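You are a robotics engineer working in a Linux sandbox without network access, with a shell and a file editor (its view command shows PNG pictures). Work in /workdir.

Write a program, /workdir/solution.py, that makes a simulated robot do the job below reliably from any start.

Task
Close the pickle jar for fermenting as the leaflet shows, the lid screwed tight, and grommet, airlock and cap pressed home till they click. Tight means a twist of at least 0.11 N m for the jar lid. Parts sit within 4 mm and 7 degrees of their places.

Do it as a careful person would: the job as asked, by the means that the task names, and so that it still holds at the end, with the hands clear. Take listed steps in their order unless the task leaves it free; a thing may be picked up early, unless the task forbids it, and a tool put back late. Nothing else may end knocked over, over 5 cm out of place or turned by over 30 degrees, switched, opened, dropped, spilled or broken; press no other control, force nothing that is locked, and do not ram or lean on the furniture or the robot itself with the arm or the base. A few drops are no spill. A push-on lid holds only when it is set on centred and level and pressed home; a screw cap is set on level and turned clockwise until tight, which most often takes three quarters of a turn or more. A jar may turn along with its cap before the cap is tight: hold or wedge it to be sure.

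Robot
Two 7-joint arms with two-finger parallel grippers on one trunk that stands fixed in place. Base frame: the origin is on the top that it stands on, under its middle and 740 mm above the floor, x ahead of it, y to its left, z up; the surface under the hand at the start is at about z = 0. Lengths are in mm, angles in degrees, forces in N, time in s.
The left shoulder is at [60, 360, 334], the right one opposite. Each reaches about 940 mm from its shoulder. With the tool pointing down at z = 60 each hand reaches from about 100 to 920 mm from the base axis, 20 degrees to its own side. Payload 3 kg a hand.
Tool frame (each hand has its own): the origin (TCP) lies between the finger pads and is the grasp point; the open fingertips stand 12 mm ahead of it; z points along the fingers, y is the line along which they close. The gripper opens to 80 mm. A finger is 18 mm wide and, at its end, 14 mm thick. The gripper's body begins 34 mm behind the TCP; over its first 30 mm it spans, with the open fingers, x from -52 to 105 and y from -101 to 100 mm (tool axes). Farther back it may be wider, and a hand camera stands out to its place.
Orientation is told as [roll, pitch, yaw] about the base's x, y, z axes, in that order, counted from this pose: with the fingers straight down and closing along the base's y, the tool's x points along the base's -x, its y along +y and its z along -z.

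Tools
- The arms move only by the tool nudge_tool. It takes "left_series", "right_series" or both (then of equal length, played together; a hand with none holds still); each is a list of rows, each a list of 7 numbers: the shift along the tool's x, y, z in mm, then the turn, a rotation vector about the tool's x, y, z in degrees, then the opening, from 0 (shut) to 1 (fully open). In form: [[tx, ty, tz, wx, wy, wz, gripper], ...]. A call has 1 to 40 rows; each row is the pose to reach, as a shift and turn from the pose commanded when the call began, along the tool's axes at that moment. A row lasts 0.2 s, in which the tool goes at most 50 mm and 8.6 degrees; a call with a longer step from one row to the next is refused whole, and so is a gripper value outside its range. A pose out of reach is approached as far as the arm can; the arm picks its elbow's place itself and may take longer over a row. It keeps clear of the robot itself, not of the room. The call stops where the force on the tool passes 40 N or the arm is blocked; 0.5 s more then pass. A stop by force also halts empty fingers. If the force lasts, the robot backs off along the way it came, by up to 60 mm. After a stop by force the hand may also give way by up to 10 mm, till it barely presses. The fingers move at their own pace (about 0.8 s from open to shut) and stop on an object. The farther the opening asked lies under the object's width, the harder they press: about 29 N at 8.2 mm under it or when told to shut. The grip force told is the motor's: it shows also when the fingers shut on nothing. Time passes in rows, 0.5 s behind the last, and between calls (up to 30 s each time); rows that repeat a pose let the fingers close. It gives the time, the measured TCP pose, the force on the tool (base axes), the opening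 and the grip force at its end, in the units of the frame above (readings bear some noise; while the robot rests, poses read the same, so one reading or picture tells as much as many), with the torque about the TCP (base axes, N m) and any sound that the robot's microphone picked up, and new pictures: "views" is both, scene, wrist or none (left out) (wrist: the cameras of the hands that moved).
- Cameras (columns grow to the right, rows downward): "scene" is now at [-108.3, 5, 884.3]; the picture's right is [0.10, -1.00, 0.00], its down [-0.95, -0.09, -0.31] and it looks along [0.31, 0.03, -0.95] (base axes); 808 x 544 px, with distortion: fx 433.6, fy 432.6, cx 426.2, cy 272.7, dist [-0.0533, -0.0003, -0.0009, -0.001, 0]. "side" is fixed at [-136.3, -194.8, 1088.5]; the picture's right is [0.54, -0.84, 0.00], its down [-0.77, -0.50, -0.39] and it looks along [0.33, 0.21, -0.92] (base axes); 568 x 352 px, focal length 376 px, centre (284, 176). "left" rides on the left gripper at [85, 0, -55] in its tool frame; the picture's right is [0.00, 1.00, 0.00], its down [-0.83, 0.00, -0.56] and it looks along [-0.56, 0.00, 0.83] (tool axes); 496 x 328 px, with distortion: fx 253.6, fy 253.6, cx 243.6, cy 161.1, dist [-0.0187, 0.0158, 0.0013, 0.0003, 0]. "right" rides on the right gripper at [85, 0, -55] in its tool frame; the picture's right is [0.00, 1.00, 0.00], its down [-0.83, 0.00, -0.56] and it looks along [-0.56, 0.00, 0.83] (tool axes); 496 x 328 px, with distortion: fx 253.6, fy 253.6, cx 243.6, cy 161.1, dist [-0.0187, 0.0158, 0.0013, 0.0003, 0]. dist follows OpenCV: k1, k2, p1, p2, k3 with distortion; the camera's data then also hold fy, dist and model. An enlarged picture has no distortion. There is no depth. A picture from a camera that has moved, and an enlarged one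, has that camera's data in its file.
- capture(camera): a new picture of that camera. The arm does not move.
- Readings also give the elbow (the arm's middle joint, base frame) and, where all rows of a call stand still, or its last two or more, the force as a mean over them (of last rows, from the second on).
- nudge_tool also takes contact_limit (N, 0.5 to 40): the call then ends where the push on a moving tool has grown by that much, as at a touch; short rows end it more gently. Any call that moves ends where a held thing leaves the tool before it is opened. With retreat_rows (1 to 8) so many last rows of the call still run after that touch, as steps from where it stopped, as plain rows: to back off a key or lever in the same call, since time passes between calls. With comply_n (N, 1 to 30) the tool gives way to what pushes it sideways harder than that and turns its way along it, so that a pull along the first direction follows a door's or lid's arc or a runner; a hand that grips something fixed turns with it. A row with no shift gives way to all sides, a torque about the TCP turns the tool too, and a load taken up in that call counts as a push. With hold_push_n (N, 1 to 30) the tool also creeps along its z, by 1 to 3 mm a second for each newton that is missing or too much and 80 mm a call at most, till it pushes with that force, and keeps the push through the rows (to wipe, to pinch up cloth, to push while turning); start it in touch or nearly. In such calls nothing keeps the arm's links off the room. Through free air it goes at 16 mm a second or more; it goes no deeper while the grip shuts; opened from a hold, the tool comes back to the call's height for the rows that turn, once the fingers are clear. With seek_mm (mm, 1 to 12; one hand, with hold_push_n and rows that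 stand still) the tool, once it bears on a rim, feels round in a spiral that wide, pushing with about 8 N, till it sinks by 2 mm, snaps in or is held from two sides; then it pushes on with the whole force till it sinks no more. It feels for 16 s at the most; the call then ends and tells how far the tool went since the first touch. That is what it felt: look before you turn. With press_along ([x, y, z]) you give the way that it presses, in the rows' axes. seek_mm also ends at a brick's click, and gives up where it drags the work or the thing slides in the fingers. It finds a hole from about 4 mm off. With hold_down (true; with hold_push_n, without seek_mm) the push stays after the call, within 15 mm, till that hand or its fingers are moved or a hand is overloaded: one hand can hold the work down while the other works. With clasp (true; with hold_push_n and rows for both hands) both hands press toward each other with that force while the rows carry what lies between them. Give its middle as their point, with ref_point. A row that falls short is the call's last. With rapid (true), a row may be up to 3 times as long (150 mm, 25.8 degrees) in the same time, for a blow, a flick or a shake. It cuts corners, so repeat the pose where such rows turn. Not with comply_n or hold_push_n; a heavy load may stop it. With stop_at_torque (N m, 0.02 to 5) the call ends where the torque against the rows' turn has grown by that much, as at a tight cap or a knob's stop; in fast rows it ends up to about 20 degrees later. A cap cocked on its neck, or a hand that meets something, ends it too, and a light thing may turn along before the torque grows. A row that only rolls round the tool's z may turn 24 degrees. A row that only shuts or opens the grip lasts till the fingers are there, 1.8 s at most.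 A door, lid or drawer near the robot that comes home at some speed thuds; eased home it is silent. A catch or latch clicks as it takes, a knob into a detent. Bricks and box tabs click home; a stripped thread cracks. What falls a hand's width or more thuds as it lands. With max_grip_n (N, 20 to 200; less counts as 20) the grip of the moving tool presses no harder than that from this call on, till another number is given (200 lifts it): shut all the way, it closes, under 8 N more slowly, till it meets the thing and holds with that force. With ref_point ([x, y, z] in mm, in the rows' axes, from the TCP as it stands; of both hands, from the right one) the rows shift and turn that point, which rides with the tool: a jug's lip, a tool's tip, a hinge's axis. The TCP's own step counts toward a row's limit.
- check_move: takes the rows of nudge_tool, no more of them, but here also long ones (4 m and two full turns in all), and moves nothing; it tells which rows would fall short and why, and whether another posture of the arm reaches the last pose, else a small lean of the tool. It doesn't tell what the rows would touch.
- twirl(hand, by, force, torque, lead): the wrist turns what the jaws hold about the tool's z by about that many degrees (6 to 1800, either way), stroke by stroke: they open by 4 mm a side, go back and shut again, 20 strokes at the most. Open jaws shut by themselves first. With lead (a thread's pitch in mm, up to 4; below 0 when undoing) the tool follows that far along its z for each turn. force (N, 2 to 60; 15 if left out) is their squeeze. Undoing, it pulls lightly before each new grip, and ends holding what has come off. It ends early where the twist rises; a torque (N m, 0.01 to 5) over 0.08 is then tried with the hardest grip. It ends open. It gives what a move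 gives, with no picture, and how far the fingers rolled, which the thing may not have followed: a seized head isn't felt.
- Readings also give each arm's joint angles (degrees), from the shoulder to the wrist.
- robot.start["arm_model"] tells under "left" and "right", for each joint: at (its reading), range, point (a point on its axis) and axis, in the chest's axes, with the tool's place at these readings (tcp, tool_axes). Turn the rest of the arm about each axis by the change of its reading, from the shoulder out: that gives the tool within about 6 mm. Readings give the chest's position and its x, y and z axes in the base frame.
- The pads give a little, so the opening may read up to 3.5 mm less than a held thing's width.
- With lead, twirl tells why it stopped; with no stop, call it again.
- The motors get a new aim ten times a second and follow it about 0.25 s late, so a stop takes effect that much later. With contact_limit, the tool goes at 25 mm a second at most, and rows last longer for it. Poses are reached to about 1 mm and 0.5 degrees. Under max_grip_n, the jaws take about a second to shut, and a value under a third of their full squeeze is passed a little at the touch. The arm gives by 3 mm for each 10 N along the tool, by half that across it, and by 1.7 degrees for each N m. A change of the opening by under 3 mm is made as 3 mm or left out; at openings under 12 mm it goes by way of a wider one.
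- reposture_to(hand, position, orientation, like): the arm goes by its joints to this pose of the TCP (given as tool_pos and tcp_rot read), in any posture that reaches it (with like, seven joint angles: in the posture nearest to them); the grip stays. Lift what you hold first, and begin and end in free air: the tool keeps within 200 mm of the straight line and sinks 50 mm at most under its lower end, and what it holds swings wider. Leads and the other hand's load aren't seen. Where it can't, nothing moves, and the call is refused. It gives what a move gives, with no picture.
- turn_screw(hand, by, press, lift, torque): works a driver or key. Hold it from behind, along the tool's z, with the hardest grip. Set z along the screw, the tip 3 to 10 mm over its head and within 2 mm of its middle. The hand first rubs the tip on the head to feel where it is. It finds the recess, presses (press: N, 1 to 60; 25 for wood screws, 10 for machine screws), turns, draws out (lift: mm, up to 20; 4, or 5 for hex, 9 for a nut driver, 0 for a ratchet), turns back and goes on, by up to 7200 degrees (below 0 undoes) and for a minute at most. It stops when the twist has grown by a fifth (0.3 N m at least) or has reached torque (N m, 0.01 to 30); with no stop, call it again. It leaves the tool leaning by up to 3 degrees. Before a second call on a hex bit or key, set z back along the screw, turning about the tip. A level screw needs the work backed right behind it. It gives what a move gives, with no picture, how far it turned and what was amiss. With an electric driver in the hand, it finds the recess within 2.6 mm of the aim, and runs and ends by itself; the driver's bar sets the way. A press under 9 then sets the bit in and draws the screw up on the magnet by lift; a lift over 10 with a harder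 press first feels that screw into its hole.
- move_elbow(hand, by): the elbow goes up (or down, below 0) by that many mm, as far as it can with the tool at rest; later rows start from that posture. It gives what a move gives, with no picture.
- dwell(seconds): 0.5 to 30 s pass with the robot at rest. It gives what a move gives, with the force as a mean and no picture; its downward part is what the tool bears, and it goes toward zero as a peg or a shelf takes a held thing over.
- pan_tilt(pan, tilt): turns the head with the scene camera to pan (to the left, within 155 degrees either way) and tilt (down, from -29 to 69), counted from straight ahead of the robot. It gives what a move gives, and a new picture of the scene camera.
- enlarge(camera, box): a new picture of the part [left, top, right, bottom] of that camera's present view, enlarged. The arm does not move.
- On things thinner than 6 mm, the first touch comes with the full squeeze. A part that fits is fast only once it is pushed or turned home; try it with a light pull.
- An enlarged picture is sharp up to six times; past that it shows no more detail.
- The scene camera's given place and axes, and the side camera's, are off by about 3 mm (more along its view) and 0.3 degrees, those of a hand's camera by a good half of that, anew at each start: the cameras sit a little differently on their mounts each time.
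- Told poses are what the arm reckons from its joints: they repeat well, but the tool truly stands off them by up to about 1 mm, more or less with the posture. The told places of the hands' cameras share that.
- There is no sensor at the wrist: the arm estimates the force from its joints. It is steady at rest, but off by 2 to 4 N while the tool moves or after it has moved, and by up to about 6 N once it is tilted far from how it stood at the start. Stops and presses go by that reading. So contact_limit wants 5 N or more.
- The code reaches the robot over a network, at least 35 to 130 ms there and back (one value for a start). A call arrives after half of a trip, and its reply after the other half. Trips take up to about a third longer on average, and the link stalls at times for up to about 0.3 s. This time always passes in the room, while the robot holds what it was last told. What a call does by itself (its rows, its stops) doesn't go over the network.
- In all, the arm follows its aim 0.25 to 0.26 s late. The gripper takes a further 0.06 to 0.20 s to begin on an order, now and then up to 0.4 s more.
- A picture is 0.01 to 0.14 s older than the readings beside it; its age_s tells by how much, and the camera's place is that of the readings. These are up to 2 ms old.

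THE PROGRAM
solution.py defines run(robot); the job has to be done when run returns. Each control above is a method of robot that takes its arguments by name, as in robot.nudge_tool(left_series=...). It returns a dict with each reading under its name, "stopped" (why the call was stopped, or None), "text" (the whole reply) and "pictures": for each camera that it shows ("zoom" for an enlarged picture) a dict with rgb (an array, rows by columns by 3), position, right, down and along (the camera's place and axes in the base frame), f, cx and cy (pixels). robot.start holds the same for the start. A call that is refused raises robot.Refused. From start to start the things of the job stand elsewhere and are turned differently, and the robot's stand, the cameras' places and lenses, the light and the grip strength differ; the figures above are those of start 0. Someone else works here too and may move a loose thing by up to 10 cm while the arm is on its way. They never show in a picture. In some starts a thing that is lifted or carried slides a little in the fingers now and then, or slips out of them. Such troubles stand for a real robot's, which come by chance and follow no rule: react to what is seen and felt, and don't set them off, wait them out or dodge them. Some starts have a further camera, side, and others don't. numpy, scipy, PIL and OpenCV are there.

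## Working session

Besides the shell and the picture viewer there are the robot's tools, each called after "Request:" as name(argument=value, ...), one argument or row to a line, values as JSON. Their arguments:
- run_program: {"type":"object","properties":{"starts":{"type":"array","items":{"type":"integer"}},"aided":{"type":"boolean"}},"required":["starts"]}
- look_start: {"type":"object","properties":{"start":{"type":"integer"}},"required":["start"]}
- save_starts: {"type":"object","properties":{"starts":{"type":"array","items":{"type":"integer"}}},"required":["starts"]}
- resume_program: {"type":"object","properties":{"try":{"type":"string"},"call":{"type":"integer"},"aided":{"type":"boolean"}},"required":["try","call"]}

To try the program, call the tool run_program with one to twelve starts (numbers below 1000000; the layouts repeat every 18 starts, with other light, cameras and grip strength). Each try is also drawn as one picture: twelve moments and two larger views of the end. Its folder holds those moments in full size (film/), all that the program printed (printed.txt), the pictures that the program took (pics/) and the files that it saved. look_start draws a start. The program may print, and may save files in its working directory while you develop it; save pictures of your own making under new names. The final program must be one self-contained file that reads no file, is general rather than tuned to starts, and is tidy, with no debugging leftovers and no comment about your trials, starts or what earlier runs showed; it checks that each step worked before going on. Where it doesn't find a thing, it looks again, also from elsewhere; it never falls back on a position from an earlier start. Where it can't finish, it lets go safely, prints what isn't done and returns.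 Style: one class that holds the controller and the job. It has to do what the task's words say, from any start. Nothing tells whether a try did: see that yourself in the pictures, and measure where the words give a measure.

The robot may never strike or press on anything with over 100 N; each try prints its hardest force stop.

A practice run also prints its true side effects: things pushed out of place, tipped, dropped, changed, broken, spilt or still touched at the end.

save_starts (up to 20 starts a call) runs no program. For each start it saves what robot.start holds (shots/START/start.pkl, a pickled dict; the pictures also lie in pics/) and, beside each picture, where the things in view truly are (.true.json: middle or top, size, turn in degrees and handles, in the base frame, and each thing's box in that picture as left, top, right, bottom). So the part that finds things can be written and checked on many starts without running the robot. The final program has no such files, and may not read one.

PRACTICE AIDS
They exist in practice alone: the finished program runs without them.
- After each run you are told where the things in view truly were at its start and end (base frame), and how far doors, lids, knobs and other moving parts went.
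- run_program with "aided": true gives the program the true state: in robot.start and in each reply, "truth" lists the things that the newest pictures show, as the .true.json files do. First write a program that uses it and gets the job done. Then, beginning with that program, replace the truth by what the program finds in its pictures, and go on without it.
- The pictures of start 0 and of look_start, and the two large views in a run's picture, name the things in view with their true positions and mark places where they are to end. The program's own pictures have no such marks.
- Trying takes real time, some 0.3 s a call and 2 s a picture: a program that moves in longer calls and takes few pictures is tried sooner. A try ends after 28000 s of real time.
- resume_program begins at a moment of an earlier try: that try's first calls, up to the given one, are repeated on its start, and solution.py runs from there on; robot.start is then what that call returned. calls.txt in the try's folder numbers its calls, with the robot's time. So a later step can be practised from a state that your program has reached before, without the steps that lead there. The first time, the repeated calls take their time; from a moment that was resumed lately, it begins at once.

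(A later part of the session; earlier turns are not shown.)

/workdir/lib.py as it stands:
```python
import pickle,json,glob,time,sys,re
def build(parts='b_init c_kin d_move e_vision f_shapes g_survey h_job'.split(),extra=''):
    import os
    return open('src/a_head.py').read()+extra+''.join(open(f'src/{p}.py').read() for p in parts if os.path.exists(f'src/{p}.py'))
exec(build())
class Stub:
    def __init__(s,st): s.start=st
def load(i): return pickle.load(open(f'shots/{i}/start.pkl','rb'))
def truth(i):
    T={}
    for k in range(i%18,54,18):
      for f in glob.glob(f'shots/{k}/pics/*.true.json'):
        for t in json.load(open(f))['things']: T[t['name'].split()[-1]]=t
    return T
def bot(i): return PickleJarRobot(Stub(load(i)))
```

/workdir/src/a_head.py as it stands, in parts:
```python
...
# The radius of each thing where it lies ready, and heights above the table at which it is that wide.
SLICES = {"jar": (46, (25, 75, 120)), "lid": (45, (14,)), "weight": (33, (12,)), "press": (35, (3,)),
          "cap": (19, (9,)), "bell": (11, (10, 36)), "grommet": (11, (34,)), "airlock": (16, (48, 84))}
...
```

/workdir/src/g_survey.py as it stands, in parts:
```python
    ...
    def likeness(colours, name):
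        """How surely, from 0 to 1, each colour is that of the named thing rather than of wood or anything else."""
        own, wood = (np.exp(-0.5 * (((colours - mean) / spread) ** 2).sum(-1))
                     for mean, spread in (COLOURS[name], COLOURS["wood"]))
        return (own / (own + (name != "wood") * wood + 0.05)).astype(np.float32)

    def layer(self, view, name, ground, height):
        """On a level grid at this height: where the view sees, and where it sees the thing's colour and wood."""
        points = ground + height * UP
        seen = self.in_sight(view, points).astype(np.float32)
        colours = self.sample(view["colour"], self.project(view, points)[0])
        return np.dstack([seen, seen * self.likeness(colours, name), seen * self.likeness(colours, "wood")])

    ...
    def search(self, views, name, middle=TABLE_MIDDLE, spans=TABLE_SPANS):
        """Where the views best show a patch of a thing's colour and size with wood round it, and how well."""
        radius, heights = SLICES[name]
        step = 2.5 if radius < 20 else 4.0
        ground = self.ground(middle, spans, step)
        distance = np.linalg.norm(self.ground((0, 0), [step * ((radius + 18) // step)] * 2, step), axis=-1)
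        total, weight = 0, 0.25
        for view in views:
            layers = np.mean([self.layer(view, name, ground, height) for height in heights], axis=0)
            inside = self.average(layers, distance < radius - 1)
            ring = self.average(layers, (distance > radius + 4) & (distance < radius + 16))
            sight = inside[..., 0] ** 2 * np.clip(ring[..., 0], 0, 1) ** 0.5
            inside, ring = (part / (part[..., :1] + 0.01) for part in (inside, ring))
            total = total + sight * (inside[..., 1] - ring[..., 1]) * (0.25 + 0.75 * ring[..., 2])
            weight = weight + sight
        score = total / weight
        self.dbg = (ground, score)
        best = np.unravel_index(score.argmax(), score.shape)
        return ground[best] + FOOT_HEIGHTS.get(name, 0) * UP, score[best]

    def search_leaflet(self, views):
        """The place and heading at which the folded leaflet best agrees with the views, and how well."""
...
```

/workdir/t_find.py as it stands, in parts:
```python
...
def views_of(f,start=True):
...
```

```bash
cd /workdir && python3 - <<'F'
s=open('/workdir/src/g_survey.py').read()
s=s.replace('''            layers = np.mean([self.layer(view, name, ground, height) for height in heights], axis=0)
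''','''            layers = np.array([self.layer(view, name, ground, height) for height in heights])
            layers = np.dstack([layers[..., :2].min(axis=0), layers[..., 0].min(axis=0) * layers[..., 2].max(axis=0)])
''')
open('/workdir/src/g_survey.py','w').write(s)
F
sed -i 's/"jar": (46, (25, 75, 120))/"jar": (46, (12, 70, 130))/' src/a_head.py
OMP_NUM_THREADS=1 python3 t_find.py 2>&1 | tail -20
cat > t_dbg.py <<'F'
from t_find import *
from PIL import Image
i,j,V=views_of(sys.argv[1]); n=sys.argv[2]
rows=[]
for v in V:
    L=j.likeness(v['colour'],n); W=j.likeness(v['colour'],'wood')
    m=np.dstack([L,W,(v['cover']<9999)*0.7])*255
    im=np.vstack([v['rgb'],m.astype(np.uint8)]); rows.append(cv2.resize(im,(400,530),interpolation=cv2.INTER_AREA))
while len(rows)%4: rows.append(rows[0]*0)
Image.fromarray(np.vstack([np.hstack(rows[k:k+4]) for k in range(0,len(rows),4)])).save('v/a.png')
F
python3 t_dbg.py runs/016_start4/views.pkl jar
```

```text
  0 leaf 1.32 (   7   -5   1)| jar  9 0.35/0.16 lid  4 0.75/0.29 wei  1 0.80/0.11 pre  3 0.82/0.12 cap  2 0.81/0.07 bel  2 0.75/0.03 gro  1 0.76/0.28 air  2 0.77/0.35 4.8s
  1 leaf 1.40 (  -1   -6   1)| jar  8 0.36/0.16 lid  5 0.67/0.20 wei  2 0.79/0.14 pre  5 0.79/0.17 cap  1 0.72/0.06 bel  1 0.70/0.01 gro  2 0.73/0.31 air  4 0.75/0.31 4.4s
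 14 leaf 1.31 (   1    3  -3)| jar  7 0.38/0.11 lid  3 0.58/0.26 wei  2 0.75/0.18 pre  1 0.77/0.17 cap  3 0.76/0.07 bel  2 0.66/0.01 gro  2 0.68/0.30 air  2 0.70/0.33 3.7s
  2 leaf 1.43 (   8   -2   0)| jar 14 0.35/0.15 lid  2 0.80/0.31 wei  2 0.79/0.13 pre  4 0.81/0.17 cap  4 0.80/0.05 bel  6 0.71/0.02 gro  3 0.74/0.27 air  4 0.73/0.44 3.6s
 23 leaf 1.07 (-210 -450  88)| jar  9 0.35/0.07 lid  4 0.63/0.36 wei  1 0.71/0.26 pre  1 0.71/0.05 cap  1 0.73/0.02 bel  3 0.54/0.03 gro  1 0.73/0.35 air  1 0.70/0.32 4.4s
 26 leaf 1.50 (  -8   10  -3)| jar 14 0.32/0.08 lid  7 0.62/0.21 wei  6 0.60/0.17 pre 10 0.64/0.18 cap 10 0.53/0.06 bel  7 0.55/0.02 gro  4 0.54/0.26 air 17 0.43/0.41 4.3s
  3 leaf 1.46 (   6   -3  -4)| jar 32 0.24/0.17 lid  3 0.73/0.25 wei  3 0.79/0.16 pre  1 0.78/0.08 cap  1 0.80/0.05 bel  2 0.66/0.03 gro  3 0.75/0.28 air  2 0.71/0.49 4.6s
  4 leaf 1.28 (   6   -2   2)| jar 12 0.35/0.10 lid  1 0.77/0.25 wei  2 0.80/0.12 pre  1 0.79/0.10 cap  2 0.76/0.07 bel  2 0.59/0.03 gro  4 0.71/0.32 air  4 0.67/0.37 4.2s
  5 leaf 1.37 (-220 -460  88)| jar 19 0.32/0.07 lid  2 0.71/0.29 wei  3 0.63/0.17 pre  3 0.74/0.12 cap  4 0.69/0.02 bel  4 0.59/0.03 gro  4 0.60/0.29 air  3 0.36/0.22 4.2s
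  6 leaf 1.47 (  -1   -8   3)| jar 26 0.33/0.15 lid  4 0.57/0.27 wei  1 0.70/0.24 pre  2 0.76/0.17 cap  1 0.70/0.04 bel  1 0.71/0.02 gro  1 0.72/0.21 air  0 0.64/0.38 3.7s
  7 leaf 1.03 (  48   -8   8)| jar 17 0.28/0.09 lid  3 0.70/0.27 wei  6 0.70/0.23 pre  6 0.71/0.09 cap  4 0.70/0.06 bel  5 0.56/0.02 gro  5 0.67/0.20 air  5 0.56/0.30 3.6s
  8 leaf 1.53 (   2    0   1)| jar 11 0.33/0.16 lid  3 0.72/0.28 wei  5 0.75/0.22 pre  2 0.70/0.24 cap  3 0.73/0.05 bel  2 0.65/0.02 gro  2 0.71/0.35 air  4 0.57/0.30 4.7s
```

View /workdir/v/a.png

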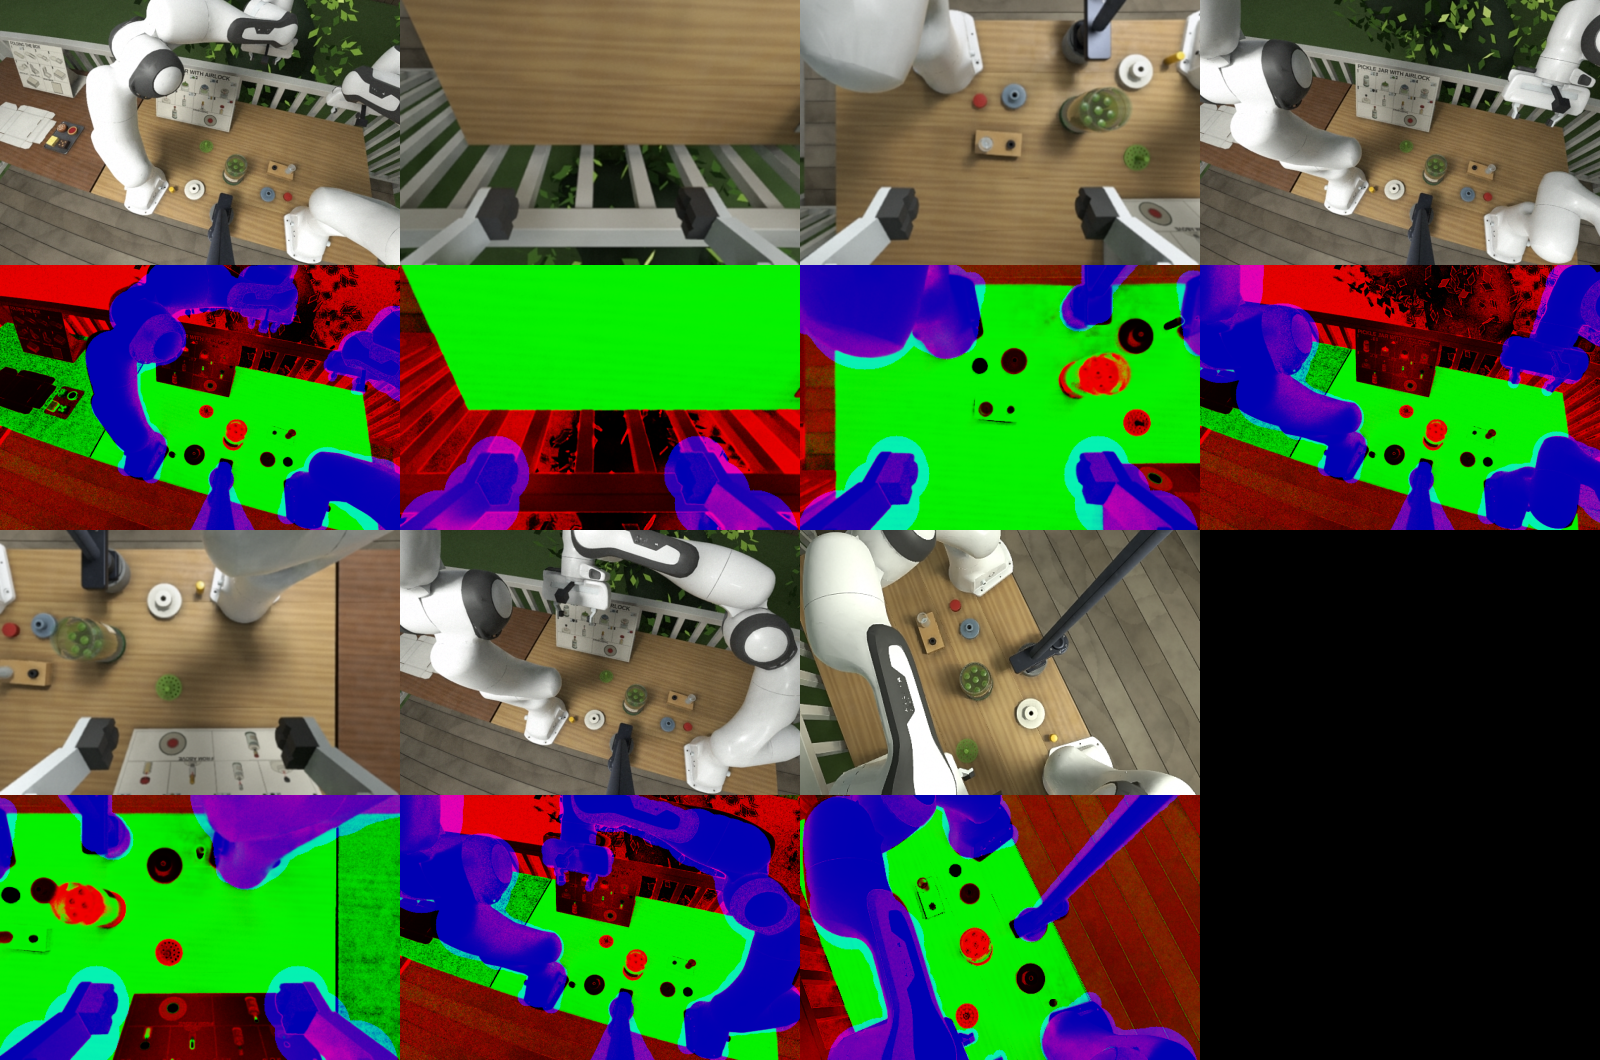

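```bash
cd /workdir && sed -i 's/"jar": (46, (12, 70, 130))/"jar": (44, (100, 135))/' src/a_head.py && OMP_NUM_THREADS=1 python3 t_find.py 2>&1 | cut -c1-90 | tail -20; python3 - <<'F'
from lib import *
for k in (8,26,44,5,23,41,0,18,36):
    T={}
    for f in glob.glob(f'shots/{k}/pics/*.true.json'):
        for t in json.load(open(f))['things']: T[t['name'].split()[-1]]=t
    print(k,{n:t.get('centre') for n,t in T.items() if n in('jar','airlock','leaflet','cap')})
F
```

```text
  0 leaf 1.32 (   7   -5   1)| jar  9 0.59/0.23 lid  4 0.75/0.29 wei  1 0.80/0.11 pre  3 0
  1 leaf 1.40 (  -1   -6   1)| jar  8 0.57/0.18 lid  5 0.67/0.20 wei  2 0.79/0.14 pre  5 0
 14 leaf 1.31 (   1    3  -3)| jar  6 0.57/0.20 lid  3 0.58/0.26 wei  2 0.75/0.18 pre  1 0
  2 leaf 1.43 (   8   -2   0)| jar 12 0.51/0.24 lid  2 0.80/0.31 wei  2 0.79/0.13 pre  4 0
 23 leaf 1.07 (-210 -450  88)| jar  8 0.25/0.17 lid  4 0.63/0.36 wei  1 0.71/0.27 pre  1 0
 26 leaf 1.50 (  -8   10  -3)| jar 12 0.37/0.17 lid  7 0.62/0.21 wei  6 0.60/0.17 pre 10 0
  3 leaf 1.46 (   6   -3  -4)| jar  6 0.36/0.17 lid  3 0.75/0.25 wei  3 0.79/0.16 pre  1 0
  4 leaf 1.28 (   6   -2   2)| jar 10 0.52/0.21 lid  1 0.77/0.25 wei  2 0.80/0.12 pre  1 0
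  5 leaf 1.37 (-220 -460  88)| jar  8 0.39/0.06 lid  2 0.71/0.29 wei  3 0.63/0.17 pre  3 0
  6 leaf 1.47 (  -1   -8   3)| jar 14 0.43/0.16 lid  4 0.57/0.27 wei  1 0.69/0.24 pre  2 0
  7 leaf 1.03 (  48   -8   8)| jar  5 0.37/0.17 lid  3 0.70/0.27 wei  6 0.71/0.23 pre  6 0
  8 leaf 1.53 (   2    0   1)| jar  3 0.40/0.15 lid  3 0.72/0.28 wei  5 0.75/0.22 pre  2 0
8 {'jar': [404.0, 225.0, 85.0], 'airlock': [242.0, 386.0, 49.0], 'cap': [342.0, 568.0, 7.0]}
26 {'jar': [404.0, 225.0, 85.0], 'airlock': [242.0, 386.0, 49.0], 'cap': [342.0, 568.0, 7.0]}
44 {'jar': [404.0, 225.0, 85.0], 'airlock': [242.0, 386.0, 49.0], 'cap': [342.0, 568.0, 7.0], 'leaflet': [158.0, -10.0, 133.0]}
5 {'jar': [114.0, -169.0, 85.0], 'airlock': [91.0, 158.0, 49.0], 'cap': [213.0, 127.0, 7.0]}
23 {'jar': [114.0, -169.0, 85.0], 'airlock': [91.0, 158.0, 49.0], 'cap': [213.0, 127.0, 7.0]}
41 {'jar': [114.0, -169.0, 85.0], 'airlock': [91.0, 158.0, 49.0], 'cap': [213.0, 127.0, 7.0]}
0 {'jar': [163.0, -6.0, 85.0], 'airlock': [256.0, -204.0, 49.0], 'cap': [-1.0, -196.0, 7.0], 'leaflet': [444.0, 295.0, 133.0]}
18 {'jar': [163.0, -6.0, 85.0], 'airlock': [256.0, -204.0, 49.0], 'cap': [-1.0, -196.0, 7.0], 'leaflet': [443.0, 295.0, 133.0]}
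36 {'jar': [163.0, -6.0, 85.0], 'airlock': [256.0, -204.0, 49.0], 'cap': [-1.0, -196.0, 7.0], 'leaflet': [443.0, 295.0, 133.0]}
```

```bash
cd /workdir && cat > t_pv.py <<'F'
from t_find import *
for f in sys.argv[1:]:
  i,j,V=views_of(f); T=truth(i)
  for v in V:
    out='%d %s %s'%(i,v['rgb'].shape[:2],np.round(v['position']))
    for n in ('lid','weight','press','cap','grommet','airlock','jar'):
        p,s=j.search([v],n,T[n]['centre'][:2],(40,40))
        out+=' %s(%3.0f %3.0f) %.2f'%(n[:3],*(p[:2]-T[n]['centre'][:2]),s)
    print(out)
F
python3 t_pv.py runs/016_start26/views.pkl runs/016_start23/views.pkl
```

```text
26 (544, 808) [ 825. -500.  685.] lid( -4  -4) 0.36 wei( -8  -4) 0.51 pre( -8  -4) 0.50 cap( -5  -8) 0.34 gro(-12  -2) 0.32 air(-18   5) 0.44 jar( -4  -8) 0.28
26 (328, 496) [343. 517. 428.] lid(  0  -4) 0.09 wei(  0   0) 0.55 pre(-40 -40) 0.00 cap( 12   2) 0.12 gro(-40 -40) 0.00 air(-40 -40) 0.00 jar( -8   8) 0.01
26 (328, 496) [ 230. -231.  560.] lid(-40 -40) 0.00 wei(-40 -40) 0.00 pre(-32  -8) 0.00 cap(-40 -40) 0.00 gro(-32 -35) 0.02 air(-40 -40) 0.00 jar(-12  -8) 0.00
26 (544, 808) [ 825. -500.  685.] lid( -4  -4) 0.35 wei( -8  -4) 0.51 pre( -8  -4) 0.51 cap(-15   2) 0.42 gro(-10  -5) 0.51 air(-18   5) 0.44 jar( -4 -12) 0.31
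26 (328, 496) [230. 229. 560.] lid(  0   4) 0.36 wei( -4  -4) 0.19 pre(  0   4) 0.39 cap( -2   5) 0.61 gro( -2   2) 0.66 air( -5   5) 0.16 jar(  8   4) 0.37
26 (544, 808) [ 825. -500.  685.] lid( -4  -4) 0.35 wei( -8  -4) 0.51 pre( -8  -4) 0.51 cap(-15   2) 0.43 gro(-10  -5) 0.54 air(-18   5) 0.44 jar( -4  -8) 0.31
26 (352, 568) [ 884.  268. 1422.] lid( -4   4) 0.45 wei( -4   4) 0.64 pre( -4   4) 0.64 cap( -8   5) 0.67 gro( -5   5) 0.48 air( -8   5) 0.59 jar(-12   4) 0.41
23 (544, 808) [373. 650. 683.] lid(  0   0) 0.33 wei(  0   4) 0.61 pre(  0  -4) 0.42 cap( -2   0) 0.65 gro( -2   0) 0.64 air( -2  -2) 0.62 jar(  0   4) 0.09
23 (328, 496) [ 291. -580.  452.] lid(  4   8) 0.01 wei(-40 -40) 0.00 pre(-40 -40) 0.00 cap(-40 -40) 0.00 gro(-40 -40) 0.00 air(-40 -40) 0.00 jar(-40 -40) 0.00
23 (328, 496) [ 230. -230.  559.] lid(  0   4) 0.45 wei(  0   0) 0.65 pre(  0   0) 0.66 cap( -2   0) 0.66 gro( -2   0) 0.62 air( -2   0) 0.65 jar( -8   4) 0.41
23 (544, 808) [373. 650. 683.] lid(  0   0) 0.33 wei(  0   4) 0.61 pre(  0  -4) 0.41 cap( -2   0) 0.65 gro( -2   0) 0.63 air( -2  -2) 0.61 jar(  0   4) 0.09
23 (328, 496) [231. 230. 559.] lid(  4   4) 0.03 wei(  0   0) 0.62 pre(  4   0) 0.58 cap(  2   2) 0.69 gro(  2   0) 0.67 air( -2  -2) 0.45 jar(  4   0) 0.17
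23 (544, 808) [373. 650. 683.] lid(  0   0) 0.33 wei(  0   4) 0.61 pre(  0  -4) 0.42 cap( -2   0) 0.65 gro( -2   0) 0.63 air( -2  -2) 0.62 jar(  0   4) 0.09
23 (352, 568) [  342. -1165.   482.] lid(  4  -4) 0.37 wei(  4  -4) 0.40 pre(-40 -40) 0.00 cap(  2   0) 0.39 gro(  5  -2) 0.35 air(  8 -25) 0.11 jar(  8  -4) 0.03
```

```bash
cd /workdir
cat e_physics.py; cat t_plan.py; ls runs | tr '\n' ' '
```

```text
LEAFLET=(420.,193.,265.)
EXT={'jar':(50,170),'press':(35,40),'weight':(33,29),'bell':(11,43),'lid':(45,34),'grommet':(11,19),'airlock':(16,82),'cap':(19,13)}
class X(Logged):
    def extent(s,n): return EXT[n]
    def tell(s,tag):
        r=s.call('capture',camera='scene'); T={t['name'].split()[-1]:t for t in r['truth']}
        print('TRUTH',tag,{n:(t['centre'],t['foot_top_z'],t['yaw'],t['tilt']) for n,t in T.items() if n in(tag,'jar')}); return T
    def shot(s,h,P,rad,tag):
        pic=s.call('capture',camera=h)['pictures'][h]
        uv,z=project(pic,np.array([P])); u,v=uv[0]; r=max(28,rad*pic['f']/z[0])
        r=s.call('enlarge',camera=h,box=[int(max(0,u-1.5*r)),int(max(0,v-r)),int(min(496,u+1.5*r)),int(min(328,v+r))])
        pickle.dump((r['pictures']['zoom'],{k:v for k,v in s.reading.items() if k!='pictures'},r.get('truth')),open(tag+'.pkl','wb'))
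def run(robot):
    j=X(robot); T={t['name'].split()[-1]:t for t in robot.start['truth']}
    j.things={n:(np.array([*t['centre'][:2],t['foot_top_z'][0]]),UP) for n,t in T.items() if n in EXT}
    j.leaflet=(*T['leaflet']['centre'][:2],T['leaflet']['yaw']); J=j.things['jar'][0]
    for n,z,o,zj,rad in [('press',40,35,222,45),('weight',28,45,212,42),('lid',30,65,210,52),('grommet',42,42,230,20),('airlock',84,52,290,40),('bell',46,42,320,30),('cap',14,60,295,28)]:
        print('=====',n); t=j.tell(n).get(n,T[n]); p=np.array([*t['centre'][:2],z])
        pl=j.approach(j.plan(HANDS,[(p,j.rotation(0,0,y),0,70*UP) for y in range(-180,180,10)],o,(n,))); h,R=pl['hand'],pl['axes']
        j.grip(h,o); j.descend(h,pl['hover'],R); j.shot(h,t['centre'],rad,n+'_table')
        j.descend(h,p+LIFT*UP,R,within=.3); j.move(h,p,R,pace=10); j.grip(h,0,20 if n in('grommet','bell','cap') else 200); j.move(h,p+LIFT*UP,R,pace=8); del j.things[n]
        p=J+UP*zj; pl=j.approach(j.plan([h],[(p,j.rotation(0,0,y),0,80*UP) for y in range(-180,180,15)],0,('jar',),60 if n=='lid' else 0)); R=pl['axes']
        j.descend(h,pl['hover'],R); j.shot(h,j.pose(h)[0]-UP*(z-t['centre'][2]),rad,n+'_held'); j.shot(h,J+UP*{'press':150,'weight':160,'lid':160,'grommet':190,'airlock':195,'bell':255,'cap':260}[n],60 if zj<225 else 28,n+'_target')
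        j.descend(h,p,R,within=.3)
        j.glide(h,p-UP*70,R,pace=2,contact_limit=6); j.call('dwell',seconds=.5); j.shot(h,j.pose(h)[0]-UP*15,55,n+'_touch'); j.tell(n)
        if n=='lid':
            j.call('twirl',hand=h,by=720,force=30,torque=.3,lead=3); j.tell(n)
        elif n in('grommet','airlock','cap'):
            for k in range(7):
                j.play(h,[[0,0,1,0,0,0],[0,0,2,0,0,0],[0,0,2,0,0,0],[0,0,2,0,0,0]])
                if abs(j.reading[h+'_force'][2])>28: break
            j.tell(n)
        j.grip(h,j.reading[h+'_width']+12); j.move(h,j.pose(h)[0]+UP*50,j.pose(h)[1]); j.shot(h,j.pose(h)[0]-UP*65,55 if zj<225 else 35,n+'_after'); j.tell(n); j.rise(h)
import pickle,json,glob,time,sys
src=open('src/a_head.py').read()+'''
LEAFLET=(420.,193.,265.)
EXT={'jar':(50,170),'press':(35,40),'weight':(33,29),'bell':(11,43),'lid':(45,34),'grommet':(11,19),'airlock':(16,82),'cap':(19,13)}
class J:
    def __init__(self,s):
        m=s['arm_model']['right']; self.shoulder=np.add(s['chest position'],m['point'][0]); self.joint_range=np.array(m['range'])
        b=[(f,self.beads(a,e,r)) for f,a,e,r in ARM_BULK]; self.balls=np.vstack([x for _,x in b]); self.ball_frame=np.concatenate([[f]*len(x) for f,x in b])
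        self.mast=np.vstack([self.beads(*c) for c in MAST_BULK]); self.parked={'left':None,'right':None}
    def other(self,h): return 'left' if h=='right' else 'right'
    def extent(self,n): return EXT[n]
'''+open('src/c_kin.py').read()
exec(src)
def truth(i):
    T={}
    for f in glob.glob(f'shots/{i}/pics/*.true.json'):
        for t in json.load(open(f))['things']: T[t['name'].split()[-1]]=t
    return T
if __name__=='__main__':
  for i in range(18):
    s=pickle.load(open(f'shots/{i}/start.pkl','rb')); j=J(s); T=truth(i)
    if i==0:
        print(len(j.balls),j.tool_pose('right',[-80,*PARKED])[0],j.bulk('right',[-80,*PARKED])[0].min(0),j.bulk('right',[-80,*PARKED])[0].max(0))
    j.things={n:(np.array([*t['centre'][:2],t['foot_top_z'][0]]),UP) for n,t in T.items() if n in EXT}
    j.leaflet=(*T['leaflet']['centre'][:2],T['leaflet']['yaw']) if 'leaflet' in T else ((158,-11,91) if i==8 else None)
    out=[];t0=time.time()
    for n,z,o,zj in [('press',38,35,165),('weight',27,45,160),('lid',30,65,185),('grommet',42,42,212),('airlock',80,52,260),('bell',46,42,283),('cap',14,60,275)]:
        p0=p=j.things[n][0]*[1,1,0]+UP*z
        for tl,offs in (([0],[0]),([-15,15],[0]),([-24,-32,30,45,55],[0,4,8])):
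            O=[]
            for y in range(-180,180,10):
                for t in tl:
                    R=j.rotation(0,t,y); hz=R[:,2]*[1,1,0]; hz/=np.linalg.norm(hz)+1e-9
                    for of in offs: O.append((p-hz*of+UP*(4 if n=='cap' and t else 0),R,abs(t)*.1+of,35*(UP-R[:,2])))
            pl=j.plan(HANDS,O,o,ignore=(n,))
            if pl and pl[0]['room']>4: break
        del j.things[n]
        if not pl: out.append(n+':NONE'); continue
        b=pl[0]; p=j.things['jar'][0]+UP*zj
        p2=j.plan([b['hand']],[(p,j.rotation(0,0,y),0,UP*120) for y in range(-180,180,15)],0,ignore=('jar',))
        out.append('%s:%d,%d%s%d/%s'%(n,np.degrees(np.arcsin(pl[0]['axes'][2,0])).round(),np.linalg.norm((b['place']-p0)[:2]).round(),b['hand'][0],b['room'],int(p2[0]['room']) if p2 else 'NONE'))
    print(i,' '.join(out),'%.1fs'%(time.time()-t0))
002_start0 003_start5 004_start0 005_start8 006_start0 007_start0 008_start17 009_start17 010_start17 011_start0 011_start3 012_start2 012_start4 013_start15 013_start4 016_start0 016_start1 016_start14 016_start2 016_start23 016_start26 016_start3 016_start4 016_start5 016_start6 016_start7 016_start8 
```

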